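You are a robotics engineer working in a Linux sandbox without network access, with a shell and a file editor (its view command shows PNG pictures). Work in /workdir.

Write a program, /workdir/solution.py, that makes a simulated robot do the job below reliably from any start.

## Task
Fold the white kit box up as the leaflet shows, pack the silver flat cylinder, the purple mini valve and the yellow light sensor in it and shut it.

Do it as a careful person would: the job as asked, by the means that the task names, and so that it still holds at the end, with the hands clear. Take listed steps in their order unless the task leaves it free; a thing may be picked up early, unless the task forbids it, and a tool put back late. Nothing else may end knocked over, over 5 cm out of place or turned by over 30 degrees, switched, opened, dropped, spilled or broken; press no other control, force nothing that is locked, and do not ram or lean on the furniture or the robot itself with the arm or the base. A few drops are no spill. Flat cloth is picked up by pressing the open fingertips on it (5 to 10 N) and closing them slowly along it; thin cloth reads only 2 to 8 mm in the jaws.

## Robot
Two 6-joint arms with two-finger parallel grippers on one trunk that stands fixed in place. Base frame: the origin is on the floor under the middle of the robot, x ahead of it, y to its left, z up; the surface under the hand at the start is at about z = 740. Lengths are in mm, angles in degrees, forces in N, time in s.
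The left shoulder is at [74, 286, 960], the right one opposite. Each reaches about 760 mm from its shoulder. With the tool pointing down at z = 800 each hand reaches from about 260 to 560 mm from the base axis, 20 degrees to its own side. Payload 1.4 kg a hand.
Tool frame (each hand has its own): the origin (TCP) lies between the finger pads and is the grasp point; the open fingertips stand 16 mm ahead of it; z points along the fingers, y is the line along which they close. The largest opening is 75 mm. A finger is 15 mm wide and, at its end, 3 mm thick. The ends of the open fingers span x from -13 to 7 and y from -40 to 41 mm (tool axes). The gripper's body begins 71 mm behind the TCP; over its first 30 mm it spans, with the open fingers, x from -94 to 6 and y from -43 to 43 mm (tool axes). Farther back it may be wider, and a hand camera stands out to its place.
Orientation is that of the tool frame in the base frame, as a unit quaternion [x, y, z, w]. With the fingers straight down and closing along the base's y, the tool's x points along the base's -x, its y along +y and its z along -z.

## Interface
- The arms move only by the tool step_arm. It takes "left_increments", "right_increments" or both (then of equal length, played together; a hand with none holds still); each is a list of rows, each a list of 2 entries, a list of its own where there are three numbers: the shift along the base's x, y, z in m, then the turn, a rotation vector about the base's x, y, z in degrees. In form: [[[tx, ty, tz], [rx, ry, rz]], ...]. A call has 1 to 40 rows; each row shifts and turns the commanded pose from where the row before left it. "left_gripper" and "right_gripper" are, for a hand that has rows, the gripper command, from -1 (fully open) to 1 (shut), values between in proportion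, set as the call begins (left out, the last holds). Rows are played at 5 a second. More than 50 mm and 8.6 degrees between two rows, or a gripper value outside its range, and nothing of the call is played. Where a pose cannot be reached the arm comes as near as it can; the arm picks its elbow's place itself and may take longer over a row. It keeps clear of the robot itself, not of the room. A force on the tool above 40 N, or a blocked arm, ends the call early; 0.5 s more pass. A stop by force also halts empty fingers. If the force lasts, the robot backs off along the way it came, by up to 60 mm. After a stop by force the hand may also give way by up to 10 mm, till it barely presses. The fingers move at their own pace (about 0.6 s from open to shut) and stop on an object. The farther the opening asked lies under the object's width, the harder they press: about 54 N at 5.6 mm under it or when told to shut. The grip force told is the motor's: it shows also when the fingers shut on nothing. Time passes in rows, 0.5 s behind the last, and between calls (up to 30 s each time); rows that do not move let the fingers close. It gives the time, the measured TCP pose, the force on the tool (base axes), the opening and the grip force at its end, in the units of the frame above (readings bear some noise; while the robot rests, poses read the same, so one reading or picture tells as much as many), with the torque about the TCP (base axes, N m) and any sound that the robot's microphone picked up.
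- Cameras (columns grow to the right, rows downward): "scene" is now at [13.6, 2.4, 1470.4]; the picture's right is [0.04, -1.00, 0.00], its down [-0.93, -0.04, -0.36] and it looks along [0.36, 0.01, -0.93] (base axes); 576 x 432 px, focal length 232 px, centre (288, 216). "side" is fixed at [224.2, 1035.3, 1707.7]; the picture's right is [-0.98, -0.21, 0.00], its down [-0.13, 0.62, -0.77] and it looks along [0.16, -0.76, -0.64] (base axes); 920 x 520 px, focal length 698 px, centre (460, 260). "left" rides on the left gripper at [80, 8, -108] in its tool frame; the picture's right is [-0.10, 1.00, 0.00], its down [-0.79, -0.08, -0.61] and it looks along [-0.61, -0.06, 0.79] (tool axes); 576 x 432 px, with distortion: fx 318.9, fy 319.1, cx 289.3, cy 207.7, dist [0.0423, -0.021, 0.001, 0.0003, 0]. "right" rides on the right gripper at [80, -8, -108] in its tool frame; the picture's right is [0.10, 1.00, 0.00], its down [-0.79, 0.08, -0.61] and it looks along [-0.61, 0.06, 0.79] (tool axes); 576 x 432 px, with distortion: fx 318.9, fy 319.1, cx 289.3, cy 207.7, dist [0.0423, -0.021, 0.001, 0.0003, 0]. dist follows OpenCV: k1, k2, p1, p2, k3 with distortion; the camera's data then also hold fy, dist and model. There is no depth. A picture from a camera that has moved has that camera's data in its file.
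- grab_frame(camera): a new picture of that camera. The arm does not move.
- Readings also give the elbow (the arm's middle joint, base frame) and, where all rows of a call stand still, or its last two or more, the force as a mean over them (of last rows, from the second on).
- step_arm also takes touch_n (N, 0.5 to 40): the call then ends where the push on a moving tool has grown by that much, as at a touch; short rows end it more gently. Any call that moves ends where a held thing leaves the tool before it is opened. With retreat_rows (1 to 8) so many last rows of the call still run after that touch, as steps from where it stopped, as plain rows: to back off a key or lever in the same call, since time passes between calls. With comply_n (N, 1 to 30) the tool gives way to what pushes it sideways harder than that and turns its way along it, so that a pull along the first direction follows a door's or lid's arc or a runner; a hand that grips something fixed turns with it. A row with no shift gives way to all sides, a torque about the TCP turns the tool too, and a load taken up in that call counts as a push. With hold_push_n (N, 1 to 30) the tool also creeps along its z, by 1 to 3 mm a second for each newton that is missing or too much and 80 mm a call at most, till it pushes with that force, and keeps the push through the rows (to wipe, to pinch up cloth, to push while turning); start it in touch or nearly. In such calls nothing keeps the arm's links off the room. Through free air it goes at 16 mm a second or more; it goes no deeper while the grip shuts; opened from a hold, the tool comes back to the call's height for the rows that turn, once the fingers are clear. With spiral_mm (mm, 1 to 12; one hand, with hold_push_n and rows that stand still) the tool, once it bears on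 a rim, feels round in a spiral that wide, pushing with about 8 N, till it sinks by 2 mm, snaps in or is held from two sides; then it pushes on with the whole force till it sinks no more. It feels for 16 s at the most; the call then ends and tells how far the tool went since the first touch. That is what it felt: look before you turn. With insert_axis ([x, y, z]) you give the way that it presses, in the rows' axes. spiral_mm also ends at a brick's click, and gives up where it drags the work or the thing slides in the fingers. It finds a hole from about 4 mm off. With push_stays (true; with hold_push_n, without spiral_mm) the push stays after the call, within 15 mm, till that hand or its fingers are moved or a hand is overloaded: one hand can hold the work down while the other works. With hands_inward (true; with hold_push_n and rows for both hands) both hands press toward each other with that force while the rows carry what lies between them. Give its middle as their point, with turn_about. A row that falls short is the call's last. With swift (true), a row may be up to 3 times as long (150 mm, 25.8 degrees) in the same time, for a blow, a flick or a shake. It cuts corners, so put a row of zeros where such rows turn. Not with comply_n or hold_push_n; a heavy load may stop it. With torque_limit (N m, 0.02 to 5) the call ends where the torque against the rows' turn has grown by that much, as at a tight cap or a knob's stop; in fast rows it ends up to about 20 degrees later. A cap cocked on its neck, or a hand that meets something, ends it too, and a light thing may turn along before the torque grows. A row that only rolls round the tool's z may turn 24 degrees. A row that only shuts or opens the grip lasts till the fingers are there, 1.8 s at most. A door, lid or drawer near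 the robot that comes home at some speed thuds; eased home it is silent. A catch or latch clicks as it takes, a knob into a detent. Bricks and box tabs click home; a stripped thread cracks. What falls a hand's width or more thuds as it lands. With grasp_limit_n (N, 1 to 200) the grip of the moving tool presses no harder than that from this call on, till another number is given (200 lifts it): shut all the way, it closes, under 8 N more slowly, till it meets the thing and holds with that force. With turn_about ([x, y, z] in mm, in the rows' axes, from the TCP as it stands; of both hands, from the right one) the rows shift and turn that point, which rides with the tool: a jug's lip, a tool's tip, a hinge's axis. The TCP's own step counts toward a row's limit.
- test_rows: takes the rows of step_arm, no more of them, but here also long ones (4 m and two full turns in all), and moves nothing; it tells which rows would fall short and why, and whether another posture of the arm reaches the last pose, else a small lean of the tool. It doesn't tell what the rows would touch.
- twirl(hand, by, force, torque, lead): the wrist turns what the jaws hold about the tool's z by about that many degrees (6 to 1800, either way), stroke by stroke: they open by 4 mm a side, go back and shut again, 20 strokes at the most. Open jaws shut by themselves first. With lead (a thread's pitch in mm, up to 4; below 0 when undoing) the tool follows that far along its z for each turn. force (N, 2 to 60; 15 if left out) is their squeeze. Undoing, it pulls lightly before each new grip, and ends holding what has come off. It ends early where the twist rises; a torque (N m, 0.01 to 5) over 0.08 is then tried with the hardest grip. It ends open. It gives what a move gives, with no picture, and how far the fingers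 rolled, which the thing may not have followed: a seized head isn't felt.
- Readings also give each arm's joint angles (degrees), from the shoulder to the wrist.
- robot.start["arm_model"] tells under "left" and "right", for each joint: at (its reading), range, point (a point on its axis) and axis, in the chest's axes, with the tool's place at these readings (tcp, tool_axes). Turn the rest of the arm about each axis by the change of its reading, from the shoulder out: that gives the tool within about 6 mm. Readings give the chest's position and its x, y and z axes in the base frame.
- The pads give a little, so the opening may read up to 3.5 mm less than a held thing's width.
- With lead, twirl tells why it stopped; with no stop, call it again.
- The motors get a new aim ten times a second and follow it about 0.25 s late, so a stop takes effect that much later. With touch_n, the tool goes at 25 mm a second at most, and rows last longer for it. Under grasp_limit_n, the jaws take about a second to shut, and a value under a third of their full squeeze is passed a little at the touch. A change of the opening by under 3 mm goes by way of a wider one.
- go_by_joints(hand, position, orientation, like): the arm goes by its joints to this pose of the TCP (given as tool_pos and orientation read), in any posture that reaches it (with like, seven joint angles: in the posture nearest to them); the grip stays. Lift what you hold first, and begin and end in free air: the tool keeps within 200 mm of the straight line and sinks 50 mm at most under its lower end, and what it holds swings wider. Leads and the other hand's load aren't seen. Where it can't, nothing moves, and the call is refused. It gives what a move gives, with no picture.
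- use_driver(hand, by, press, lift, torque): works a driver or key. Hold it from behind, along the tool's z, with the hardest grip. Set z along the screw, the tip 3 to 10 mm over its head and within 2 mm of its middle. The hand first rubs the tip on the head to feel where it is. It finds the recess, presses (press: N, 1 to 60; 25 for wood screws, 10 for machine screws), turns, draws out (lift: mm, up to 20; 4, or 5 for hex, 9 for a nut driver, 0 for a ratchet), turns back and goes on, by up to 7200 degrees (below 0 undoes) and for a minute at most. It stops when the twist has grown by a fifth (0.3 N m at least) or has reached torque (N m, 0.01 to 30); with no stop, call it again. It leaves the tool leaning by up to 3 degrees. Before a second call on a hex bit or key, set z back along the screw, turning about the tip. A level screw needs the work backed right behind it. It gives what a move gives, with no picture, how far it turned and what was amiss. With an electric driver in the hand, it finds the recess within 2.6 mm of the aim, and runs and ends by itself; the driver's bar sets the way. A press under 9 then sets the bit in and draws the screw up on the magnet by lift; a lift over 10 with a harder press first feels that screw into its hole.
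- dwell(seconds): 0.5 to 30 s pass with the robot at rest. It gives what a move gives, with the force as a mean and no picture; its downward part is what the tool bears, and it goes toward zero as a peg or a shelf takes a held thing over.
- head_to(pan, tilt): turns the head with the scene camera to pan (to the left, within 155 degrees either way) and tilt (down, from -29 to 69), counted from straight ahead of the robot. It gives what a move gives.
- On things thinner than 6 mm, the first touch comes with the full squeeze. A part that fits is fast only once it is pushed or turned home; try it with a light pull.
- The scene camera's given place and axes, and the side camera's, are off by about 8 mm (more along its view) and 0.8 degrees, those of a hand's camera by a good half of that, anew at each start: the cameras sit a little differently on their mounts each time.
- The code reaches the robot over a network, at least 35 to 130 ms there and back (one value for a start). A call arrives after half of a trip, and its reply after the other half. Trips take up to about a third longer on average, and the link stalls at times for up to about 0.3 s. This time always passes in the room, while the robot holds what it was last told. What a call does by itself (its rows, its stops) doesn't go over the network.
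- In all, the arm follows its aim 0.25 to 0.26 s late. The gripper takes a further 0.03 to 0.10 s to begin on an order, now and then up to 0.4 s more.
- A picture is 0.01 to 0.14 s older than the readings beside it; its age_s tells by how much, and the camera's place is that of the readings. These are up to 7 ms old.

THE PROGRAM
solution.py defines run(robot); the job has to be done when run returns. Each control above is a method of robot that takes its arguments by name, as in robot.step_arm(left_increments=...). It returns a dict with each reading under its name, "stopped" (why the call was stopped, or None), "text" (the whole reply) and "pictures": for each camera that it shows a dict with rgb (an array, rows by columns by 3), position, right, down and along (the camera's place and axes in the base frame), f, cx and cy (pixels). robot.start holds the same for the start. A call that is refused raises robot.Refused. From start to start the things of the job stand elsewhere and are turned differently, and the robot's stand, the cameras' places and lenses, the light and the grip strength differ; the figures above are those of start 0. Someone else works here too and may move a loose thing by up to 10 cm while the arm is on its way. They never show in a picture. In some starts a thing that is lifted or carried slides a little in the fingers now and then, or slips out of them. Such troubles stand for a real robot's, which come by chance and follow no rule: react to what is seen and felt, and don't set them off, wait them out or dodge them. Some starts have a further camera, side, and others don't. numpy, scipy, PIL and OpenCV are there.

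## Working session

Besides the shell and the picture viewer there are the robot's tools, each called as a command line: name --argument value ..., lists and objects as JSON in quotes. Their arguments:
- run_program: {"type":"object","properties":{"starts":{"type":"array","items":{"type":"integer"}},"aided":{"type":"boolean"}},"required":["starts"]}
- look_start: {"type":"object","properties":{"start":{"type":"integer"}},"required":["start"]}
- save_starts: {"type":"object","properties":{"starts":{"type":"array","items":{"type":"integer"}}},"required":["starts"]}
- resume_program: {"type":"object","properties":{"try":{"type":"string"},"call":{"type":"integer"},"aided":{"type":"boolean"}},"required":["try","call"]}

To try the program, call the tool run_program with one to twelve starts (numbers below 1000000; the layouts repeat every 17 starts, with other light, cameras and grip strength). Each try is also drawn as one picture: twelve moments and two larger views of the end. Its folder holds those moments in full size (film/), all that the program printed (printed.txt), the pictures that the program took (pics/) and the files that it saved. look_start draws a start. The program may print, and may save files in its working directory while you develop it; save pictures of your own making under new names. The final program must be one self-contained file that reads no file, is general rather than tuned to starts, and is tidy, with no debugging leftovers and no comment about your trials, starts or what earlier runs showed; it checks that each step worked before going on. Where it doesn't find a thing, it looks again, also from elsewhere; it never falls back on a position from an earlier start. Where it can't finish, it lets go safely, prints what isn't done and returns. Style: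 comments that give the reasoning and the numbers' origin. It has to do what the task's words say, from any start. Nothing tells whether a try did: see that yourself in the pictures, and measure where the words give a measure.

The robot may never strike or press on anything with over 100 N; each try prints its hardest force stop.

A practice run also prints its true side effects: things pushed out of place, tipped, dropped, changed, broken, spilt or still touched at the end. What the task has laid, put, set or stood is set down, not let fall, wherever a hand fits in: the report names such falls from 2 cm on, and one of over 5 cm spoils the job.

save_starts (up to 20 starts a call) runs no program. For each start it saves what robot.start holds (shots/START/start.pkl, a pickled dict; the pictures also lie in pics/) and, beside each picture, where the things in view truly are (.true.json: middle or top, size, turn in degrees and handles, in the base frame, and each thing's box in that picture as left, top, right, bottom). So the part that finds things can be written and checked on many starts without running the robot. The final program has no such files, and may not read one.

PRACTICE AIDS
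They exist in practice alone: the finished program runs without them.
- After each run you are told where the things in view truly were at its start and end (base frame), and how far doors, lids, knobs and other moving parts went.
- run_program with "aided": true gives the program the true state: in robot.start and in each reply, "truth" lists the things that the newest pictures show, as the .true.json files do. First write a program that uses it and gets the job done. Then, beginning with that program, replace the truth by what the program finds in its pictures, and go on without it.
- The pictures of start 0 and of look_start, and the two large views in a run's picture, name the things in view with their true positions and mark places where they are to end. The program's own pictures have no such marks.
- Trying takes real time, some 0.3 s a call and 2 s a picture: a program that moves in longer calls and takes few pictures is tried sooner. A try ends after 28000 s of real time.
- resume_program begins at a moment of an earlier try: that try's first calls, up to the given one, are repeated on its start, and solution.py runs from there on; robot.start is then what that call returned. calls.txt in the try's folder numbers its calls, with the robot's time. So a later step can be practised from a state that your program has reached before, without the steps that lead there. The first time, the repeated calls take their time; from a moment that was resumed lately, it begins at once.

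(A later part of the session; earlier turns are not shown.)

```bash
cd /workdir && wc -l src/*.py && cat src/4_arm.py
```

```text
   159 src/1_geometry.py
   147 src/2_box.py
   278 src/3_vision.py
   386 src/4_arm.py
   286 src/5_bench.py
   253 src/6_parts.py
   665 src/7_fold.py
  2174 total
# ---------------------------------------------------------------------------------------------
# A soft arm: where it truly is, and what to command to get it somewhere with a given push
# ---------------------------------------------------------------------------------------------
# The figures were identified from the arms' readings and from their cameras' views of the blank.

STIFFNESS = np.array([80, 80, 80, 10, 10, 10.0])            # N m per radian of each joint's servo
FRICTION = np.array([0.25, 1.25, 0.75, 0.55, 0.55, 0.55])   # degrees by which it trails its command
GIVE = np.array([0.06, 0.025, 0.045, 0.22, 0.23, 0.08])     # degrees per N m that readings miss
PLAY = np.array([0.155, -0.07, 0.19, 0.2, 0.21, 0.05])      # backlash, taken up by the load
SAG = rot_y(-0.78)                                          # lean of the whole arm on its mount
# What differs between starts: six joint zeros, the shoulder's place, and the camera's shift and
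# turn on its mount. These are their expected sizes.
ERROR_SIZES = np.array([0.8, 0.4, 0.6, 3, 3, 3, 4, 4, 4, 6, 4, 7, 0.5, 0.5, 0.5])
FINGER_ENDS = np.array([[4.6, 38.7, TIP], [4.6, -38.7, TIP]])   # open fingers' corners, tool axes


def fractions(n, ease):
    """n equal steps; easing splits the last, since the arm overshoots a sudden stop."""
    return (np.r_[np.arange(1, n), n - 0.45, n - 0.15, n] if ease else np.arange(1, n + 1)) / n


class Arm:
    """Way points are (p, R) or (p, R, force) and refer to the working point, set with use()."""

    def __init__(self, hand, start):
        self.hand = hand
        self.point = np.array([0, 0, TIP])
        self.errors = np.zeros(len(ERROR_SIZES))
        self.sights, self.brightest, self.finger_pixels = [], 0, None
        self.q = self.command = self.joints(start)
        self.read(start)
        self.let_rest()
        self.lens = View(start['pictures'][hand])
        axes = Rotation.from_quat(start[hand + '_orientation']).as_matrix()
        self.mount = np.array([80, 8 * SIDE[hand], -108.0]), axes.T @ self.lens.R

    def joints(self, reply):
        """Both the joint readings and the pose are rounded, so the mean of the two is better."""
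        told = np.delete(np.array(reply[self.hand + '_joint angles'], float), 2)
        q = inverse(self.hand, np.array(reply[self.hand + '_tool_pos'], float),
                    Rotation.from_quat(reply[self.hand + '_orientation']).as_matrix())
        return told if q is None or abs(q - told).max() > 0.7 else (q + told) / 2

    def read(self, reply):
        """The push on the working point follows from how far the joints lag beyond friction."""
        q = self.joints(reply)
        slid = np.where(abs(q - self.q) > 0.25, np.sign(q - self.q), 0)
        trust = 1 / (FRICTION * np.where(slid == 0, 0.7, 0.4) + 0.05)
        lag = self.command - q - 0.8 * slid * FRICTION
        self.load = np.linalg.lstsq(self.lag_per_newton(q) * trust[:, None], lag * trust, rcond=None)[0]
        self.q, self.gap = q, reply[self.hand + '_finger_gap']

    def let_rest(self):
        """Aim at where the arm is, without any push."""
        self.goal, self.way, self.trim = self.q, np.zeros(6), np.zeros(6)
        self.force = self.load = ZERO
        self.aim = self.tip()

    def use(self, point):
        p, R = self.aim
        self.aim, self.point = (p + R @ (point - self.point), R), np.array(point, float)

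    def jacobian(self, q, point):
        _, R, J = forward(self.hand, q)
        return J[:3] + np.cross(J[3:].T, R @ point).T

    def lag_per_newton(self, q):
        return np.degrees(self.jacobian(q, self.point).T / 1000 / STIFFNESS[:, None])

    def bend(self, q, force):
        """What the joints give beyond their readings, under the arm's own weight and a push."""
        hand_weight = 14 * self.jacobian(q, [-40, -4 * SIDE[self.hand], -110])[2]
        torque = (hand_weight + self.jacobian(q, self.point).T @ force) / 1000
        forearm = 4 * sin(q[1] + q[2])
        torque[1:3] -= [5 * sin(q[1]) + forearm, forearm]
        return -GIVE * torque - PLAY * np.tanh(torque / 0.28)

    def bent_pose(self, bent, errors):
        p, R, _ = forward(self.hand, bent + errors[:6])
        base = shoulder(self.hand)
        return base + errors[6:9] + SAG @ (p - base), SAG @ R

    def true_pose(self, q, force):
        return self.bent_pose(q + self.bend(q, force), self.errors)

    def camera(self, tcp, errors):
        p, R = tcp
        return p + R @ (self.mount[0] + errors[9:12]), R @ rotation(errors[12:]) @ self.mount[1]

    def tip(self):
        p, R = self.true_pose(self.q, self.load)
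        return p + R @ self.point, R

    def readings(self, p, R, point):
        """The joint readings that, but for bending, put that point of the tool at this pose, and
        the degrees then left to the nearest joint limit."""
        base = shoulder(self.hand)
        tcp = base + SAG.T @ (p - R @ point - base - self.errors[6:9])
        q = inverse(self.hand, tcp, SAG.T @ R)
        if q is None:
            return None, -99.0
        q = q - self.errors[:6]
        return q, np.minimum(q - JOINT_RANGE[:, 0], JOINT_RANGE[:, 1] - q).min()

    def room(self, p, R):
        return self.readings(p, R, self.point)[1]

    def solve(self, p, R, force=ZERO):
        """The readings at which the working point truly has this pose."""
        q, room = self.readings(p, R, self.point)
        if room < -3:
            raise Setback(f'a pose is beyond the reach of the {self.hand} arm')
        return q - self.bend(q, force)

    def lead(self, q, force):
        """The command for q: ahead by each joint's friction and by the lag that gives the push."""
        step = (q - self.goal) / 0.2
        self.trim = self.trim * np.clip(1 - abs(step) / 10, 0, 1)
        self.way = np.clip(self.way + step, -1, 1)
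        self.goal, self.force = q, force
        command = q + self.way * FRICTION + self.trim + self.lag_per_newton(q) @ force
        return np.clip(command, *(JOINT_RANGE + [0.5, -0.5]).T)

    def nudge(self):
        """One more command for the joints that came to rest off their goal in free air."""
        miss = self.goal - self.q
        lever = np.maximum(length(self.jacobian(self.q, self.point).T), 120)
        off = np.radians(abs(miss)) * lever > 0.7
        again = off & (np.sign(miss) == np.sign(self.way)) & (abs(self.way) > 0.9)
        self.trim = np.where(again, self.trim + miss, np.where(off, 0, self.trim))
        self.way = np.where(off, np.sign(miss), self.way)
        return [self.lead(self.goal, self.force)]

    def line(self, way, step=25, turn=6):
        """Commands along straight lines, at most step mm, turn degrees and 4 N apart."""
        commands = []
        for point in way:
            p, R, force = (*point, ZERO)[:3]
            (p0, R0), force0 = self.aim, self.force
            spin = rotation_vector(R @ R0.T)
            n = int(np.ceil(max(1, length(p - p0) / step, length(spin) / turn,
                                length(force - force0) / 4)))
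            for t in fractions(n, point is way[-1] and length(p - p0) / n > 8):
                push = force0 + t * (force - force0)
                q = self.solve(p0 + t * (p - p0), rotation(t * spin) @ R0, push)
                commands.append(self.lead(q, push))
            self.aim = (p, R)
        return commands

    def swing(self, p, R):
        """Commands along a straight line in joint angles, which never leaves their ranges."""
        q0, q1 = self.goal, self.solve(p, R)
        n = int(np.ceil(max(1, (abs(q1 - q0) / [4, 4, 5, 7, 7, 7]).max())))
        self.aim = (p, R)
        return [self.lead(q0 + t * (q1 - q0), ZERO) for t in fractions(n, True)]

    def rows(self, commands):
        """The commands as rows of step_arm, within its 50 mm and 8.6 degrees."""
        rows, poses = [], [forward(self.hand, q) for q in (self.command, *commands)]
        for (p0, R0, _), (p1, R1, _) in zip(poses, poses[1:]):
            shift, spin = p1 - p0, rotation_vector(R1 @ R0.T)
            n = int(np.ceil(max(1, length(shift) / 48, length(spin) / 8.4)))
            rows += [[(shift / n / 1000).tolist(), (spin / n).tolist()]] * n
        return rows

    def add_sight(self, view, fit, lie):
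        """Keep where the camera stood over the blank; lie numbers the blank's resting places."""
        to_box = np.kron(np.eye(2), fit.box.R.T)
        # No sight is trusted to better than 0.5 mm and 0.12 degrees.
        covariance = to_box @ fit.covariance @ to_box.T + np.diag([0.5**2] * 3 + [0.12**2] * 3)
        self.sights.append((lie, self.q + self.bend(self.q, ZERO),
                            fit.box.R.T @ (view.p - fit.box.p), fit.box.R.T @ view.R,
                            np.linalg.inv(np.linalg.cholesky(covariance))))
        self.brightest = np.maximum(self.brightest, view.light)
        self.finger_pixels = np.array([self.find_finger(end) for end in FINGER_ENDS])

    def finger_mask(self):
        """The pixels that the open gripper takes up in its own camera's picture."""
        dark = np.uint8(self.brightest < 0.55 * np.percentile(self.brightest, 80))
        return cv2.dilate(dark, np.ones((7, 7), np.uint8)) > 0

    def fingers_view(self, errors):
        self.lens.p, self.lens.R = self.camera((ZERO, np.eye(3)), errors)
        return self.lens

    def find_finger(self, end):
        """The pixel of a finger's end. Only the fingers are dark in every picture."""
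        view = self.fingers_view(0 * self.errors)
        guess = view.project(end)
        along = guess - view.project(end * [1, 1.03, 0.4])
        along /= length(along)
        across = np.array([-along[1], along[0]])
        a, b = np.arange(-60, 45, 0.25), np.arange(-55, 55, 0.25)
        pixels = guess + a[:, None, None] * along + b[None, :, None] * across
        grey = map_coordinates(self.brightest, [pixels[..., 1], pixels[..., 0]], order=1)
        pieces = label(grey < (np.percentile(grey, 3) + np.median(grey)) / 2)[0]
        finger = pieces == np.bincount(pieces[0][pieces[0] > 0], minlength=1).argmax()
        last = np.nonzero(finger.sum(1) >= 12)[0][-1]
        return guess + a[last] * along + b[finger[last - 8]].mean() * across

    def misfit(self, errors, lies):
        """How badly these errors and places of the blank explain the sights, in expected sizes."""
        # The shoulder's x goes with the wrist pitch's zero, by 4 mm a degree.
        terms = [(errors - 4 * errors[3] * np.eye(len(errors))[6]) / ERROR_SIZES]
        for lie, bent, p, R, weight in self.sights:
            box, tcp = Box(*lies[lie]), self.bent_pose(bent, errors)
            camera_p, camera_R = self.camera(tcp, errors)
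            seen = p + R @ camera_R.T @ (tcp[0] - camera_p)
            terms.append(weight @ np.r_[box.R.T @ (tcp[0] - box.p) - seen,
                                        rotation_vector(box.R.T @ camera_R @ R.T)])
        if self.finger_pixels is not None:
            shown = self.fingers_view(errors).project(FINGER_ENDS)
            terms.append((shown - self.finger_pixels).ravel() / 0.4)
        return np.hstack(terms)

    def set_errors(self, errors):
        self.errors = errors
        p, R = self.true_pose(self.goal, self.force)
        self.aim = (p + R @ self.point, R)


# ---------------------------------------------------------------------------------------------
# The robot's controls
# ---------------------------------------------------------------------------------------------

class Mirror:
    """The robot as seen in a mirror at y = 0.

    Robot and blank are both symmetric, so a blank with its lid to the right is folded just as
    one with its lid to the left, with the hands swapped.
    """
    PLACE, TURN = np.array([1, -1, 1]), np.array([-1, 1, -1, 1])

    def __init__(self, robot):
        self.robot, self.start = robot, self.reply(robot.start)

    @staticmethod
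    def name(key):
        hand, bar, rest = key.partition('_')
        return OTHER.get(hand, hand) + bar + rest

    def reply(self, real):
        reply = {self.name(key): value for key, value in real.items()}
        for hand in SIDE:
            if hand + '_tool_pos' in reply:
                reply[hand + '_tool_pos'] = reply[hand + '_tool_pos'] * self.PLACE
                reply[hand + '_orientation'] = reply[hand + '_orientation'] * self.TURN
        reply['pictures'] = {self.name(camera): self.picture(picture)
                             for camera, picture in real.get('pictures', {}).items()}
        return reply

    def picture(self, real):
        return {**real, **{key: real[key] * self.PLACE for key in ('position', 'down', 'along')},
                'right': real['right'] * -self.PLACE, 'rgb': real['rgb'][:, ::-1],
                'cx': real['rgb'].shape[1] - 1 - real['cx'],
                'dist': real.get('dist', 0) * np.array([1, 1, 1, -1, 1])}

    def step_arm(self, **arguments):
        for key in arguments:
            if key.endswith('_increments'):
                arguments[key] = (np.array(arguments[key]) * [self.PLACE, -self.PLACE]).tolist()
        return self.reply(self.robot.step_arm(**{self.name(k): v for k, v in arguments.items()}))

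    def go_by_joints(self, hand, position, orientation, like):
        return self.reply(self.robot.go_by_joints(
            hand=OTHER[hand], position=(position * self.PLACE).tolist(),
            orientation=(orientation * self.TURN).tolist(), like=like))

    def grab_frame(self, camera):
        return self.reply(self.robot.grab_frame(camera=self.name(camera)))

    def dwell(self, seconds):
        return self.reply(self.robot.dwell(seconds=seconds))

    def head_to(self, pan, tilt):
        return self.reply(self.robot.head_to(pan=-pan, tilt=tilt))


class Rig:
    """Both arms and the cameras."""

    def __init__(self, robot):
        self.robot, self.refused = robot, robot.Refused
        self.arms = {hand: Arm(hand, robot.start) for hand in SIDE}
        self.clicks = 0
        self.adrift = set()     # hands whose commanded pose is only roughly known

    def mirror(self):
        """Go on in the mirror. Joint angles count the same way on both arms."""
        self.robot, real = Mirror(self.robot), self.arms
        self.arms = {hand: Arm(hand, self.robot.start) for hand in SIDE}
        for hand, arm in self.arms.items():
            arm.q, arm.command = real[OTHER[hand]].q, real[OTHER[hand]].command
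            arm.let_rest()

    def take(self, reply):
        for arm in self.arms.values():
            arm.read(reply)
        self.clicks += sum(line.count('click') for line in reply['text'].split('\n')
                           if line.startswith('heard'))

    def play(self, plans, gaps=None, wait=1, **options):
        """Send each hand's commands, then wait rows for the arm and the jaws to get there."""
        rows = {hand: self.arms[hand].rows(commands) for hand, commands in plans.items()}
        count = max(map(len, rows.values())) + wait
        for hand in rows:
            rows[hand] += [[[0, 0, 0], [0, 0, 0]]] * (count - len(rows[hand]))
        options.update({hand + '_gripper': 1 - gap / 37.5 for hand, gap in (gaps or {}).items()})
        for first in range(0, count, 40):
            try:
                reply = self.robot.step_arm(**{hand + '_increments': rows[hand][first:first + 40]
                                               for hand in rows}, **options)
            except self.refused as refusal:
                raise Setback(str(refusal))
            for hand, commands in plans.items():
                self.arms[hand].command = commands[-1]
            self.take(reply)
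            if reply['stopped'] or 'out of reach' in reply['text']:
                # After a stop the robot takes both measured poses for its commands.
                for hand in SIDE if reply['stopped'] else plans:
                    self.arms[hand].command = self.arms[hand].q
                    self.adrift.add(hand)
                reason = reply['stopped'] or 'an arm fell short of its pose'
                raise (Slip if 'left the tool' in reason else Setback)(reason)

    def anchor(self, hand):
        """Rows only add to the commanded pose; a move by the joints, in free air, sets it anew."""
        if hand in self.adrift:
            command = self.arms[hand].command
            p, R, _ = forward(hand, command)
            with suppress(self.refused):
                self.take(self.robot.go_by_joints(
                    hand=hand, position=p.tolist(), like=np.insert(command, 2, 0).tolist(),
                    orientation=Rotation.from_matrix(R).as_quat().tolist()))
                self.adrift.remove(hand)

    def move(self, hand, *way, step=25, turn=6, gap=None, wait=1, **options):
        self.play({hand: self.arms[hand].line(way, step, turn)},
                  None if gap is None else {hand: gap}, wait, **options)

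    def swing(self, hand, point, gap=None):
        self.play({hand: self.arms[hand].swing(*point[:2])}, None if gap is None else {hand: gap})

    def pinch(self, hand, point, squeeze, step=25):
        """Shut the jaws, which under a force limit takes them seven rows; returns the opening."""
        self.move(hand, point, step=step, gap=0, wait=7, grasp_limit_n=squeeze)
        return self.arms[hand].gap

    def open(self, hand, gap, point=None):
        self.move(hand, point or self.arms[hand].aim, gap=gap, wait=3)

    def settle(self, hand):
        """Bring the working point within 1.8 mm of its aim, in free air."""
        arm = self.arms[hand]
        for _ in range(3):
            if length(arm.tip()[0] - arm.aim[0]) > 1.8:
                self.play({hand: arm.nudge()})

    def insist(self, *hands, rounds=3):
        """Push harder, by the arms' 0.15 N a millimetre, while the work holds them back sideways.

        Returns the push that was added for the first hand.
        """
        arms = {hand: self.arms[hand] for hand in hands}
        before = arms[hands[0]].force
        for _ in range(rounds):
            lags = {hand: (arm.aim[0] - arm.tip()[0]) * [1, 1, 0] for hand, arm in arms.items()}
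            if max(map(length, lags.values())) < 4:
                break
            self.play({hand: arm.line([(*arm.aim, arm.force + np.clip(0.15 * lags[hand], -2, 2))])
                       for hand, arm in arms.items()})
        return arms[hands[0]].force - before

    def dwell(self, seconds):
        self.take(self.robot.dwell(seconds=seconds))

    def picture(self, camera):
        view = View(self.robot.grab_frame(camera=camera)['pictures'][camera])
        if camera in SIDE:
            arm = self.arms[camera]
            tcp = arm.true_pose(arm.q, arm.load)
            view.p, view.R = arm.camera(tcp, arm.errors)
            view.pivot = tcp[0]
        return view
```

```bash
cd /workdir && cat src/7_fold.py
```

```text
# ---------------------------------------------------------------------------------------------
# Folding
# ---------------------------------------------------------------------------------------------
# Way points are in the box's axes; the hinges' and edges' numbers are those of make_panels().
# Angles to fold to follow from how this card springs back: folded to 40, 90 or 150 degrees it
# comes to rest at about 13, 45 or 80, and 15 s of holding add another 9.

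SIDE_ANGLES, EAR_ANGLES = range(0, 100, 14), range(-12, 110, 17)   # where a look seeks them
LID = ('back', 'lid', 'flap')
END_ON = np.array([[-1, 0, 0], [0, 0, -1], [0, -1, 0.0]])   # fingers toward -v, astride the card


def polar(angle):
    """Along and across a panel that has risen by angle about a hinge along v."""
    return np.array([cos(angle), 0, sin(angle)]), np.array([-sin(angle), 0, cos(angle)])


def inner_wall(angles, r=48.1):
    """The point r along the inner wall at these angles of front, top and inner, with the wall's
    direction and its normal."""
    total = np.cumsum(angles)
    ways = np.c_[0 * total, -cos(total), sin(total)]
    return np.array([-10, -81.5, 1.5]) + [48, 6.9, r] @ ways, ways[2], np.cross(ways[2], [1, 0, 0])


class Job(Packer):
    """Each step returns whether it is seen to have worked, and may be called again if not."""

    def expect(self, angles):
        self.box = self.box.bent(angles)

    def overhangs(self):
        return self.box.p[0] - 140 < self.table.edge - 2

    def over_side(self, s, v):
        """Bring the right hand's outer finger over a side's edge, look, and return its axes.

        The hand leans outward a little so that the inner finger stays off the card, and toward
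        the lid so that its wrist stays clear of the other arm.
        """
        R = rot_y(8 if s > 0 else -6) @ tool(90, 20)
        self.rig.arms['right'].use([4, -s * 28, TIP + 1])
        self.travel('right', self.at([149 * s, v, 85], R), 56, 85)
        self.look('right', {named('side', s): SIDE_ANGLES})
        return R

    def loosen_side(self, s):
        """Break the side's crease, so that its edge stands off the table.

        A fingertip can't lift the short, stiff side while it lies flat. So the left hand pins the
        side, and the right one lifts the whole blank by its opposite edge, a lever five times as long.
        """
        rig, name, M = self.rig, named('side', s), np.array([-s, 1, 1])
        self.pin('left', 107 * s, 5, tool(-70 if s > 0 else -90, 30), 16)
        R = self.over_side(-s, -20)
        offset = ZERO

        def to(p, force=ZERO):
            return self.at(M * p + offset, R, M * force)

        def arc(angle, press, lift):
            along, across = polar(angle)
            return to([-91.5, -20, 0] + 231.5 * along, lift * across - press * along)

        rig.move('right', to([150, -20, 22]))
        rig.settle('right')
        # A flat edge is only caught with the fingertip pressed on the table beside it.
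        down = -UP * (self.box.angle[named('side', -s)] < 6)
        rig.move('right', to([148, -20, 2] + 3 * down), to([148, -20, 2] + 2 * down, 4 * down), step=5)
        rig.move('right', to([139, -20, 2] + 2 * down, [-3, 0, 0] + 3 * down),
                 to([139, -20, 2] + 2 * down, [-6, 0, 0] + 2 * down), step=4)
        offset = np.clip(self.where('right') - M * [140, -20, 0], -6, 6) * [1, 1, 0]
        rig.move('right', arc(2, 6, 0.4), arc(5, 6, 1), step=5)
        rig.move('right', *[arc(a, 6, 1.5) for a in np.linspace(10, 40, 5)], step=12)
        rig.move('right', *[arc(a, 4, 0) for a in np.linspace(32, 10, 4)], arc(7, 2, 0), step=20)
        offset = ZERO
        rig.move('right', to([152, -20, 25]), to([150, -20, 85]), to([120, -130, 110]))
        self.rise('left', 80)
        self.travel('left', self.at([0, 160, 110], tool(-80, 30)))
        self.over_side(s, -45)
        self.travel('right', self.at([0, -150, 110], R))
        return self.box.angle[name] > 6

    def loosen_overhang(self):
        """Where the near side overhangs the table, a slanting pad gets under its edge."""
        rig = self.rig
        self.pin('left', -15, 45, rot_x(-30) @ DOWN, 22)
        self.over_side(-1, -45)
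        # Wide open and leaning as far as the plate allows, the inner finger stays off the floor.
        rig.arms['right'].use([2, 37.5, TIP - 8])
        R = rot_y(-9) @ tool(90, 5)

        def edge(angle, press, lift, short=0):
            along, across = (way * [-1, 1, 1] for way in polar(angle))
            return self.at([-91.5, -45, 0] + (48.5 + short) * along, R, lift * across - press * along)

        rig.move('right', self.at([-148, -45, 30], R), gap=75, wait=2)
        rig.settle('right')
        rig.move('right', edge(0, 0, 0, 8), step=6)
        rig.move('right', edge(0, 1, 0), edge(0, 6, 0), step=4)
        rig.move('right', edge(8, 6, 2), edge(16, 6, 3.5), edge(30, 5, 4), edge(45, 3, 4.5), step=4)
        rig.move('right', edge(30, 2, 2), edge(16, 0, 0), edge(16, 0, 0, 8), step=6)
        self.over_side(-1, -45)
        return self.box.angle['side-'] > 6

    def fold_side(self, s):
        """The pad carries the edge up, then pushes the wall in as far as the ears' roots allow."""
        rig, name, M = self.rig, named('side', s), np.array([s, 1, 1])
        self.pin('left', -15, 45, rot_x(-30) @ DOWN, 22)
        upright = self.over_side(s, -45)
        start, offset, extra = self.box.angle[name], ZERO, ZERO
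        if start > 80:
            return True

        def to(p, force=ZERO, lean=0):
            p, R, force = self.at(M * (p + offset), rot_y(s * lean) @ upright, M * force)
            return p, R, force + extra

        def edge(angle, press=0, lift=0, short=0):
            along, across = polar(angle)
            return to([91.5 + short, -45, -6.5] + 48.5 * along - 1.5 * across,
                      lift * across - press * along)

        def face(angle, r, push, lean=0):
            along, across = polar(angle)
            return to([91.5, -45, 1.5] + r * along - 1.5 * across, push * across, lean)

        rig.move('right', to([149, -45, 22]) if start < 25 else edge(start, short=14))
        rig.settle('right')
        if start < 25:
            # Pushed end on, the side doesn't give, so the finger feels where it really is.
            u = 91 + 48.5 * cos(start)
            rig.move('right', to([148, -45, 1]), step=5)
            rig.move('right', to([u, -45, 1], [-1, 0, 0]), to([u, -45, 2], [-5, 0, 0]), step=4)
            offset = np.array([np.clip(s * self.where('right')[0] - u, -8, 8), 0, 0])
        rise = ((32, 3, 4), (45, 2, 4.5), (60, 1, 4.5), (75, 0, 4.5), (90, 0, 4.2))
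        rig.move('right', edge(20, 4, 2) if start < 25 else edge(start),
                 *[edge(*each) for each in rise if each[0] > start + 5], step=6)
        # The wall has to follow before the finger goes lower, or the lever gets too short.
        for stage in ((110, 39, 4), (130, 38, 4.5, 5), (145, 38, 9, 8)):
            extra = extra + rig.insist('right', rounds=2)
            rig.move('right', face(*stage), step=6)
        rig.dwell(20)
        extra = ZERO
        rig.move('right', face(120, 42, 2, 5), face(95, 42, 0), face(70, 46, 0), step=10)
        self.rise('right', 85)
        # The ears' roots bear on the flat walls in the overfold and are left splayed out.
        self.expect({named(ear, s): -14 for ear in ('front ear', 'back ear')})
        return self.look('right', {name: SIDE_ANGLES})[name] > 80

    def fold_ear(self, hand, s):
        """Pinch the ear and wind it in with the wrist; a push would only tip the soft side over."""
        rig, t = self.rig, SIDE[hand]
        name, side = named('back ear' if t > 0 else 'front ear', s), named('side', s)
        M = np.array([s, t, 1])
        if self.pins.get(OTHER[hand]) != (-30, -106 * t):
            self.rise(OTHER[hand], 100)
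            self.travel(hand, self.at([-30, 190 * t, 125], tool(-30 * t, 10)), height=100)
        self.pin(OTHER[hand], -30, -106 * t, rot_x(25 * t) @ DOWN, 15)
        rig.arms[hand].use([0, 0, TIP])

        def to(angle, z=35, wrist=None):
            def along(a):
                return M * [-sin(a), cos(a), 0]
            hinge = M * [91.5 + 40 * cos(self.box.angle[side]), 78.3, z]
            # High over the far ear the hand has to lean to be in reach.
            lean = max(z - 60, 0) / 3 * (s > 0)
            R = tool(heading(-s * along(angle if wrist is None else wrist)), lean)
            return self.at(hinge + (42 if s > 0 else 36) * along(angle), R)

        def wrist_for(angle):
            # The wrist's roll doesn't span the fold, so it may start askew and draw the ear round.
            return next((a for a in np.arange(angle, angle + 70, 3)
                         if rig.arms[hand].room(*to(angle, 95, a)[:2]) > 8), angle + 70)

        def look():
            return self.look(hand, {name: EAR_ANGLES, side: self.box.angle[side] - np.r_[0, 14]})[name]

        start = self.box.angle[name]
        self.travel(hand, to(start, 95, wrist_for(start)), 36)
        start = look()
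        # An ear short of square would stand in the way of its wall.
        if start > 84:
            return True
        wrist = wrist_for(start)
        rig.move(hand, to(start, 95, wrist), to(start, 62, wrist))
        rig.settle(hand)
        rig.move(hand, to(start, 35, wrist), step=10)
        if self.where(hand)[2] > 44:
            raise Setback(f'a finger has landed on the {name}')
        rig.pinch(hand, to(wrist), 20)
        rig.move(hand, *[to(a) for a in np.linspace(wrist, 155, 13)[1:]], turn=7)
        rig.dwell(14)
        rig.move(hand, *[to(a) for a in np.linspace(155, 90, 6)[1:]], turn=7)
        rig.open(hand, 36)
        rig.move(hand, to(90, 60), to(90, 95))
        return look() > 84

    def pin_for_front(self):
        if self.pins.get('left') != (0, 62):
            self.rise('left', 100)
            self.travel('right', self.at([0, -190, 130], rot_x(30) @ DOWN), height=100)
        self.pin('left', 0, 62, tool(-90, 34), 22)

    def loosen_front(self):
        """Lift the inner wall's free end by friction, so that the front wall stays off the table."""
        rig, R, offset = self.rig, rot_x(45) @ DOWN, ZERO
        self.pin_for_front()
        rig.arms['right'].use([1, -10, TIP])

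        def to(v, z, force=ZERO):
            return self.at([-10, v, z], R, force)

        def arc(angle, press, lift):
            p, along, across = inner_wall([angle, 0, 0])
            return self.at(p + offset, R, lift * across - press * along)

        self.travel('right', to(-195, 90), 20)
        if self.look('right', {'front': (0, 13, 26)})['front'] > 7:
            return True
        rig.move('right', to(-195, 22))
        rig.settle('right')
        rig.move('right', to(-194, 1), to(-194, 2, -4 * UP), step=5)
        rig.move('right', to(-184, 2, [0, 3, -3]), to(-184, 2, [0, 8, -2]), step=4)
        offset = np.clip(self.where('right') - [-10, -184.5, 0], -6, 6) * [1, 1, 0]
        rig.move('right', arc(4, 8, 0.5), arc(10, 8, 1.5), step=5)
        rig.move('right', arc(20, 8, 2), arc(30, 7, 2), arc(45, 6, 2), step=8)
        rig.move('right', arc(35, 3, 1), arc(22, 1, 0), step=10)
        rig.move('right', to(-198, 35), to(-195, 90))
        return self.look('right', {'front': (0, 13, 26)})['front'] > 7

    def raise_front(self):
        """With a finger under it, bring the front wall up against the ears and bend its top over."""
        rig, start = self.rig, self.box.angle['front']
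        self.pin_for_front()
        rig.arms['right'].use([1, -10, TIP])

        def edge(angles, lean, push, short=0):
            p, _, across = inner_wall(angles)
            R = rot_x(lean) @ DOWN
            return self.at(p - 1.5 * across + R @ [0, -short, 11], R, push * across)

        def face(angles, push):
            p, _, across = inner_wall(angles, 37)
            return self.at(p - 1.5 * across, rot_x(10) @ DOWN, push * across)

        self.travel('right', self.at([-10, -198, 35 + start], rot_x(45) @ DOWN), 20, 60)
        rig.move('right', edge([start, 0, 0], 40, 0, 8), step=8)
        rig.move('right', edge([start, 0, 0], 40, 0), edge([30, 6, 6], 32, 2), edge([45, 7, 7], 25, 2),
                 edge([60, 7, 7], 18, 2), edge([75, 7, 7], 10, 2), face([90, 7, 7], 2.2), step=8)
        rig.move('right', face([90, 20, 14], 3.5), face([90, 35, 25], 4), face([90, 50, 40], 4.5), step=6)
        rig.dwell(5)
        rig.move('right', face([90, 35, 25], 2), face([80, 25, 20], 1), face([60, 20, 15], 0),
                 face([40, 15, 10], 0), step=12)
        self.rise('right', 115)
        return self.look_at_front()['front'] > 35

    def look_at_front(self):
        self.rig.arms['right'].use([0, 0, TIP])
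        self.travel('right', self.at([-10, -165, 130], rot_x(15) @ DOWN), 55, 115)
        return self.look('right', *[dict(zip(('front', 'top', 'inner'), angles)) for angles in (
            (13, 0, 0), (25, 45, 1), (43, 43, 1), (55, 55, 20), (90, 80, 99))])

    def roll_front(self):
        """Roll the inner wall over the ears, and push its tabs into the floor's slots."""
        rig, arm = self.rig, self.rig.arms['right']
        if rig.clicks >= 2:
            return True
        self.pin_for_front()
        self.look_at_front()
        start = [self.box.angle[name] for name in ('front', 'top', 'inner')]

        def face(angles, lean, push, short=0, up=0):
            p, _, across = inner_wall(angles, 37)
            return self.at(p - (1.5 + short + 5 * abs(across[1])) * across + up * UP,
                           rot_x(lean) @ DOWN, push * across)

        def bent(front, more):
            # How the bend is shared between the top's two creases hardly moves the wall.
            return np.r_[front, min(start[1] + start[2] + more, 100) * np.array([0.56, 0.44])]

        if start[2] < 80:
            # The inner finger lays the inner wall level; the outer one comes down outside the front.
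            arm.use([1, 27.5, TIP])
            self.travel('right', face(start, 10, 0, 12, 35), 55, 115)
            rig.move('right', face(start, 10, 0, 10))
            rig.move('right', face(start, 10, 0), face(bent(72, 7), 10, 1), face(bent(90, 19), 8, 2),
                     step=8)
            rig.move('right', face(bent(90, 35), 4, 3.5), face(bent(90, 100), 0, 4.5), step=6)
            # The jaws narrow as they sink, which wipes the inner wall down and back. As it gives
            # way the robot may take it for something dropped.
            for gap, z, push in ((44, 35, 5), (30, 20, 9), (30, 10, 7)):
                arm.use([1, -gap / 2, TIP])
                with suppress(Slip):
                    rig.move('right', self.at([-10, -85, z], DOWN, -push * UP), gap=gap, step=4,
                             wait=2, grasp_limit_n=200)
            arm.use([1, -5, TIP])
            with suppress(Slip):
                rig.pinch('right', self.at([-10, -85, 10], DOWN, -UP), 40, step=4)
< truncated lines 300-362 >
... np.array([5, 4, 0] if flat else [self.box.angle[name] for name in LID])
        raised = np.maximum([20, 22, 0], start * [1, 1, 0])

        def bent(angles):
            return self.box.bent(dict(zip(LID, angles)))

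        def under(angles, short=0, low=0):
            slant = self.box.R @ rot_x(-50) @ DOWN
            p = bent(angles).spot('flap', [25, 323.5, -1.5])[0] + 21 * slant[:, 2]
            return p - low * UP + short * self.box.R[:, 1], slant

        def held(*angles, short=0, taut=0):
            # A pull along the lid makes the back wall's crease give rather than the lid's.
            p, R = bent(angles).spot('flap', [25, 303.5 + short, 0])
            return p, R @ END_ON, bent(angles).spot('lid', ZERO)[1] @ [0, 3 * taut, 2 * taut]

        # The open jaws take in an end that is up to 20 mm lower or higher than it was seen.
        arm.use([1, 37.5, TIP])
        self.travel('left', under(start, 45, -10), 75, 60 + 3 * start[0])
        rig.move('left', under(start, 38, 8))
        rig.settle('left')
        if flat:
            # A flat end is lifted off the table by tipping the tray, and laid on the lower finger.
            self.take_front_wall()
            rig.move('right', self.on_front_wall(14), turn=3)
        rig.move('left', under(start, 0, 8), step=10)
        if flat:
            rig.move('right', self.on_front_wall(), turn=3)
            self.leave_front_wall()
        self.pin_for_lid()
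        arm.use([1, 20, TIP])
        rig.move('left', *[under(angles) for angles in np.linspace(start, raised, 4)], step=12, gap=40)
        arm.use([0, 0, TIP])
        if rig.pinch('left', held(*raised), 40, step=4) < 1:
            rig.open('left', 30)
            rig.move('left', held(*raised, short=60))
        else:
            way = ((35, 22, -8), (50, 24, -17), (60, 25, -25), (70, 27, -33), (80, 28, -41), (91, 30, -50))
            rig.move('left', *[held(*each, taut=min(each[0] / 70, 1)) for each in way
                               if each[0] > raised[0]], step=12)
            rig.insist('left', rounds=2)
            rig.dwell(3)
            rig.move('left', held(80, 26, -40, taut=0.5), held(70, 22, -32), held(55, 18, -24),
                     held(42, 16, -18), step=20)
            rig.open('left', 30)
            rig.move('left', held(42, 16, -18, short=60))
        return self.look_at_lid({}, {'back': (0, 20, 30, 40, 50), 'lid': (10, 24), 'flap': -17})['back'] > 22

    def fold_wing(self, s):
        """Pinch the wing from its outer end and wind it in with the wrist, like an ear."""
        rig, name = self.rig, named('wing', s)
        self.pin_for_lid()
        rig.arms['left'].use([0, 0, TIP])

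        def to(angle, short=0, wrist=None):
            p = self.box.bent({name: angle}).spot(name, [119 * s, 251.7 + short, 0])[0]
            R = self.box.bent({name: angle if wrist is None else wrist}).spot(name, ZERO)[1]
            return p, R @ END_ON @ rot_z(90 - 90 * s)

        # Square on the near wing, the gripper's body would meet the robot's plate.
        start = self.box.angle[name]
        wrist = next((a for a in np.arange(max(start, 45 * (s < 0)), start + 60, 3)
                      if rig.arms['left'].room(*to(start, 45, a)) > 5), start + 60)
        p, R = to(start, 55, wrist)
        self.travel('left', (p + [40, 0, 50], R), 44, 150)
        rig.move('left', (p, R), to(start, 25, wrist))
        rig.settle('left')
        rig.move('left', to(start, 0, wrist), step=10)
        rig.pinch('left', to(wrist), 40)
        rig.move('left', *[to(a) for a in np.linspace(wrist, 152, 13)[1:]], turn=7)
        rig.dwell(20)
        rig.move('left', *[to(a) for a in np.linspace(152, 90, 6)[1:]], turn=7)
        rig.open('left', 25)
        rig.move('left', to(90, 110))
        # Only a square wing finds its way in between the sides.
        return self.look_at_lid({name: range(0, 100, 22), 'lid': (12, 24)})[name] > 78

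    def fold_flap(self):
        """Fold the flap only a little past square: its spring is what will keep the lid shut."""
        rig = self.rig
        self.pin_for_lid()
        rig.arms['left'].use([0, 0, TIP])
        start, back = self.box.angle['flap'], self.box.angle['back']

        def to(flap, back, short=0):
            p, R = self.box.bent({'flap': flap, 'back': back}).spot('flap', [-10, 303.5 + short, 0])
            return p, R @ rot_z(18) @ END_ON    # askew, to keep the wrist within its range

        self.travel('left', to(start, back, 55), 44, 150)
        rig.move('left', to(start, back, 35))
        rig.settle('left')
        rig.move('left', to(start, back), step=10)
        rig.pinch('left', to(start, back), 40)
        # The lid is let down meanwhile, or the hand would end up over the other one.
        rig.move('left', *[to(a, np.interp(a, [30, 98], [back, 12]))
                           for a in np.linspace(start, 98, 12)[1:]], turn=7)
        rig.dwell(5)
        rig.move('left', *[to(*each) for each in np.linspace([98, 12], [55, 28], 5)[1:]], turn=7)
        rig.open('left', 30)
        rig.move('left', to(55, 28, 45))
        self.park('left')
        return self.look_at_lid({'back': (15, 25, 35), 'lid': (12, 24), 'flap': (52, start)})['flap'] > 35

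    def push_lid(self):
        """Push the lid over from behind until the wings have entered and the flap hangs over the
        front wall. The right hand holds the front wall down until the flap needs its place."""
        rig = self.rig
        self.pin('right', -10, -74, rot_y(-15) @ rot_x(42) @ DOWN, 10, 48)
        rig.arms['left'].use([1, 0, TIP])
        start = self.box.angle['back'], self.box.angle['lid']

        def to(back, lid, r, push=0, short=0):
            p, R = self.box.bent({'back': back, 'lid': lid}).spot('lid', [10, 129.6 + r, -3.5 - short])
            pitch = np.interp(back + lid, [35, 60, 115, 152], [8, 20, 40, 50])
            return p, self.box.R @ rot_x(pitch - 90) @ DOWN, push * R[:, 2]

        p, R, _ = to(*start, 110, short=15)
        self.travel('left', (p - 110 * R[:, 2] + 70 * UP, R), 0, 150)
        rig.move('left', (p - 90 * R[:, 2], R), (p, R))
        rig.settle('left')
        way = ((45, 14, 97, 1.3), (55, 16, 90, 1.5), (65, 17, 82, 1.7), (78, 20, 76, 2), (90, 24, 75, 2.3))
        rig.move('left', to(*start, 110), *[to(*each) for each in way if sum(each[:2]) > sum(start)], step=12)
        rig.move('left', to(90, 32, 76, 2.7), to(90, 40, 77, 3), to(90, 48, 78, 3), to(90, 54, 78, 3), step=6)
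        p, R = rig.arms['right'].aim
        self.pins.pop('right')
        rig.move('right', (p, R), (p + self.box.R @ [0, -40, 25], R), (p + self.box.R @ [0, -60, 70], R))
        rig.move('left', to(90, 62, 78, 3), step=5)
        self.expect({'back': 90, 'lid': 62})

    def tuck_flap(self):
        """Tuck the flap in behind the front wall and press the lid level."""
        rig, right, left = self.rig, self.rig.arms['right'], self.rig.arms['left']
        self.push_lid()
        offset = ZERO

        def to(v, z, push=0, press=0, lean=0):
            return self.at([0, v, z] + offset, rot_x(lean) @ DOWN, [0, push, -press])

        # The right hand's inner finger takes over the lid, with the outer one before the flap.
        right.use([1, -30, TIP])
        rig.swing('right', to(-105, 160), 60)
        rig.move('right', to(-101, 125, lean=4))
        rig.settle('right')
        rig.move('right', to(-99, 102, 0, 1.3, 4), step=6)
        # The left fingers stand behind the back wall, or the light box would slide off the push.
        p, R = left.aim
        left.use([-5, 0, TIP])
        rig.move('left', left.aim, (p + self.box.R @ [0, 50, 25], R), (self.at([0, 120, 90])[0], R))
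        R = tool(-90, 41)
        rig.swing('left', self.at([0, 120, 50], R), 50)
        for v, z, step in ((96, 16, 25), (88, 11, 4)):
            rig.move('left', self.at([0, v, z], R), step=step)
            rig.settle('left')
        rig.move('left', self.at([0, 88, 7.5], R, -4 * UP), self.at([0, 88, 7.5], R, [0, -2, -15]), step=4)
        offset = np.array([0, np.clip(self.where('left')[1] - 88, -4, 4), 0])
        # The outer pad folds the flap back until it lies flat on it, its edge over the opening.
        rig.move('right', to(-90, 95, 0, 1.3, 4), to(-85, 89, 0.5, 1.4, 4), step=5)
        rig.move('right', to(-78, 87, 4, 2.2, 3), to(-70, 85, 7, 2.8, 2), to(-61, 84, 9, 3.3), step=3)
        # The pads don't slide on card, so hand, flap and lid turn as one about the lid's hinge.
        hinge, (p, R) = self.at([0, 86, 49.5])[0], right.aim
        turn = self.box.R @ rot_x(np.degrees((self.where('right')[2] - 60) / 140)) @ self.box.R.T
        p = np.r_[p[:2], right.tip()[0][2]]
        rig.move('right', (hinge + turn @ (p - hinge), turn @ R, turn @ right.force), step=3, turn=1.5)
        # The flap's edge is inside. The outer finger lets go, and the inner one presses on.
        right.use([1, 30, TIP])
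        p, R = right.tip()
        right.use([1, 37.5, TIP])
        right.aim = (p + 7.5 * R[:, 1], R)
        rig.move('right', (p, R, -2.4 * UP), gap=75, step=2, wait=3)
        R = self.box.R @ rot_x(-3) @ DOWN
        rig.move('right', (p, R, -3 * UP), turn=3)
        for push in (6, 9, 12, 15):
            rig.move('right', (np.r_[p[:2], TABLE + 51], R, -push * UP), step=3)
            if self.where('right')[2] < 52:
                break
        self.rise('right', 120)
        self.rise('left', 120)

    def shut(self):
        """Once the flap is in, a lid that stands ajar needs only another press."""
        def look():
            self.park()
            self.rig.dwell(3)
            return self.look_at_lid({}, *[dict(zip(LID, angles)) for angles in (
                (88, 94, 88), (88, 75, 95), (60, 40, 65), (50, 30, 60), (40, 25, 60))])['lid']

        if look() < 70:
            self.tuck_flap()
        else:
            self.pin('right', 0, -50, DOWN, 6, 48)
        self.expect({'back': 90, 'lid': 90, 'flap': 90})
        return look() > 84

    def choose_places(self):
        """Where the box is to lie for the tray's folds, and where for the lid's.

        Nearer than x = 368 the hands meet the robot's plate, and beyond 385 the far side is out
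        of reach. A fingertip needs 15 mm of table beside the near side, or else none at all. The
        box is turned and moved from there only as far as it takes to keep off the leaflet.
        """
        # The robot keeps off its plate by its own readings, which cost 2.4 mm a degree of error.
        edge, errors = self.table.edge, self.rig.arms['right'].errors
        nearest = 368 + np.clip(2.4 * (errors[3] + errors[4]) - 6, 0, 12)
        x = max(nearest, edge + 155 if edge <= 232 else min(edge + 126, 376))

        def best(places, outermost):
            def merit(place):
                box = Box(*place)
                clear = self.table.clearance(np.array([box.at(p)[0] for p in outermost]))
                return min(clear, 18) - length((place - places[0]) * [0.3, 0.1, 1])
            return max(places, key=merit)

        # The outermost points are the blank's far corners and those of the hands at work there.
        self.work_place = best(np.array(list(product([x], (-65, -80, -95), (0, 2, 4, 6)))),
                               [[128, 261, 0], [128, 180, 0], [140, 120, 0], [165, -15, 10]])
        self.lid_place = best(np.array(list(product((404, 401, 398), [-103], [16]))), [[203, 175, 90]])

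    def steps(self):
        """(what is to be done, the step, its arguments, how often it may be tried)"""
        yield 'finding the blank', self.begin, (), 2
        yield 'calibrating the arms', self.calibrate, (self.first_sights,), 3
        self.choose_places()
        yield 'clearing the way', self.clear_the_way, (), 12
        yield 'sliding the blank into reach', self.slide, (self.work_place,), 7
        yield 'calibrating the arms', self.calibrate, (self.working_sights,), 3
        yield 'sliding the blank into reach', self.slide, (self.work_place, 9), 4
        if self.overhangs():
            yield 'folding the sides up', self.loosen_overhang, (), 3
        else:
            yield 'folding the sides up', self.loosen_side, (-1,), 5
        yield 'folding the sides up', self.loosen_side, (1,), 5
        for s in (1, -1):
            yield 'folding the sides up', self.fold_side, (s,), 3
        for hand, s in (('right', -1), ('right', 1), ('left', 1), ('left', -1)):
            yield 'folding the ears in', self.fold_ear, (hand, s), 3
        yield 'folding the front wall up', self.loosen_front, (), 4
        yield 'folding the front wall up', self.raise_front, (), 3
        yield 'locking the inner wall', self.roll_front, (), 4
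        yield 'raising the lid', self.shift_tray, (), 3
        yield 'raising the lid', self.raise_lid, (), 4
        for s in (1, -1):
            yield 'folding the wings in', self.fold_wing, (s,), 3
        yield 'folding the flap in', self.fold_flap, (), 3
        for name in PARTS:
            yield f'packing the {name}', self.pack, (name,), 8
        yield 'shutting the lid', self.shut, (), 4

    def begin(self):
        self.find_blank()
        if abs(self.box.place[2]) > 90:
            self.rig.mirror()
            self.head = None
            self.box = None
            self.find_blank()
        return True

    def let_go(self):
        """Free both hands without pulling on the card, and take them away."""
        rig = self.rig
        for arm in rig.arms.values():
            arm.let_rest()
        if self.held:
            hand, _, _, (p, R), gap = self.held
            if abs(rig.arms[hand].gap - gap) < 8:
                self.put(p, R, self.safe_height())
            self.held = None
        for hand, arm in rig.arms.items():
            p, R = arm.aim
            if hand not in self.pins and p[2] < TABLE + self.safe_height():
                rig.open(hand, min(arm.gap + 16, 75))
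                back = next((d for d in (55, 35, 15) if arm.room(p - d * R[:, 2], R) > 2), 0)
                rig.move(hand, (p - back * R[:, 2], R), step=12)
        self.park()
        for hand in SIDE:
            rig.anchor(hand)

    def attempt(self, step, arguments, tries):
        upset = False
        for _ in range(tries):
            try:
                if upset:
                    self.let_go()
                    if self.box:
                        self.find_box()
                    upset = False
                if step(*arguments):
                    return True
            except Setback as setback:
                print(f'Beginning the step anew: {setback}.')
                upset = True
        return False


def run(robot):
    job = Job(robot)
    for what, *step in job.steps():
        if not job.attempt(*step):
            print(f'Not done: {what}, and all that comes after it.')
            break
    for _ in range(3):
        try:
            return job.let_go()
        except Setback as setback:
            print(f'The hands are not clear yet: {setback}.')
```

```bash
cd /workdir && sed -n 296,366p src/7_fold.py
```

```text
                             wait=2, grasp_limit_n=200)
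            arm.use([1, -5, TIP])
            with suppress(Slip):
                rig.pinch('right', self.at([-10, -85, 10], DOWN, -UP), 40, step=4)
            rig.open('right', 30, self.at([-10, -88, 12]))
            arm.use([1, 0, TIP])
        else:
            arm.use([1, 0, TIP])
            self.travel('right', self.at([-10, -78, 85]), 30)
        # The tabs now stand on their slots' rims. A light pinch lets the wall slide down into them.
        self.expect({'front': 90, 'top': 82, 'inner': 98})
        for squeeze, push in ((9, 15), (9, 19), (16, 21)):
            rig.move('right', self.at([-10, -80, 24]), gap=20)
            rig.settle('right')
            if rig.pinch('right', self.at([-10, -80, 24]), squeeze) < 5:
                break
            rig.move('right', self.at([-10, -80, 14], DOWN, -push * UP), step=4)
            rig.move('right', arm.tip())
            if rig.clicks >= 2:
                break
        rig.open('right', 24)
        self.rise('right', 100)
        return rig.clicks >= 2

    def on_front_wall(self, tipped=0):
        """The right hand's grip on the double wall, with the tray tipped about its front edge."""
        turn = rot_x(tipped)
        return self.at([-10, -83, 0] + turn @ [0, 5, 26], turn @ DOWN, -tipped / 7 * UP)

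    def take_front_wall(self):
        self.rig.arms['right'].use([1, 0, TIP])
        self.travel('right', self.at([-10, -78, 85]), 30)
        self.look('right')
        self.rig.move('right', self.on_front_wall())
        if self.rig.pinch('right', self.on_front_wall(), 25) < 5:
            raise Setback('the jaws missed the front wall')

    def leave_front_wall(self):
        self.rig.open('right', 30)
        self.rig.move('right', self.at([-10, -78, 85]))
        self.look('right')

    def shift_tray(self):
        """Slide the tray by its front wall to where the left hand reaches both of the lid's wings."""
        if self.lies_at(self.lid_place, 9):
            return True
        self.travel('left', self.at([0, 250, 130], rot_x(-45) @ DOWN), height=100)
        self.take_front_wall()
        self.box = Box(*self.lid_place, self.box.angle)
        self.rig.move('right', self.on_front_wall(), step=12, turn=3)
        self.rig.settle('right')
        self.leave_front_wall()
        return self.lies_at(self.lid_place, 9)

    def pin_for_lid(self):
        self.pin('right', 0, -15, tool(90, 35), 20)

    def look_at_lid(self, *guesses, camera='scene'):
        """The scene camera sees the whole lid, of which the working hand sees only the end."""
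        known = {name: self.box.angle[name] for name in LID}
        return self.look(camera, *[{**known, **guess} for guess in guesses or [{}]])

    def raise_lid(self):
        """Take the flap between the fingers and bring the back wall up square with the lid on it."""
        rig, arm = self.rig, self.rig.arms['left']
        flat = self.box.spot('flap', [0, 323.5, 0])[0][2] < TABLE + 45
        start = np.array([5, 4, 0] if flat else [self.box.angle[name] for name in LID])
        raised = np.maximum([20, 22, 0], start * [1, 1, 0])

        def bent(angles):
            return self.box.bent(dict(zip(LID, angles)))
```

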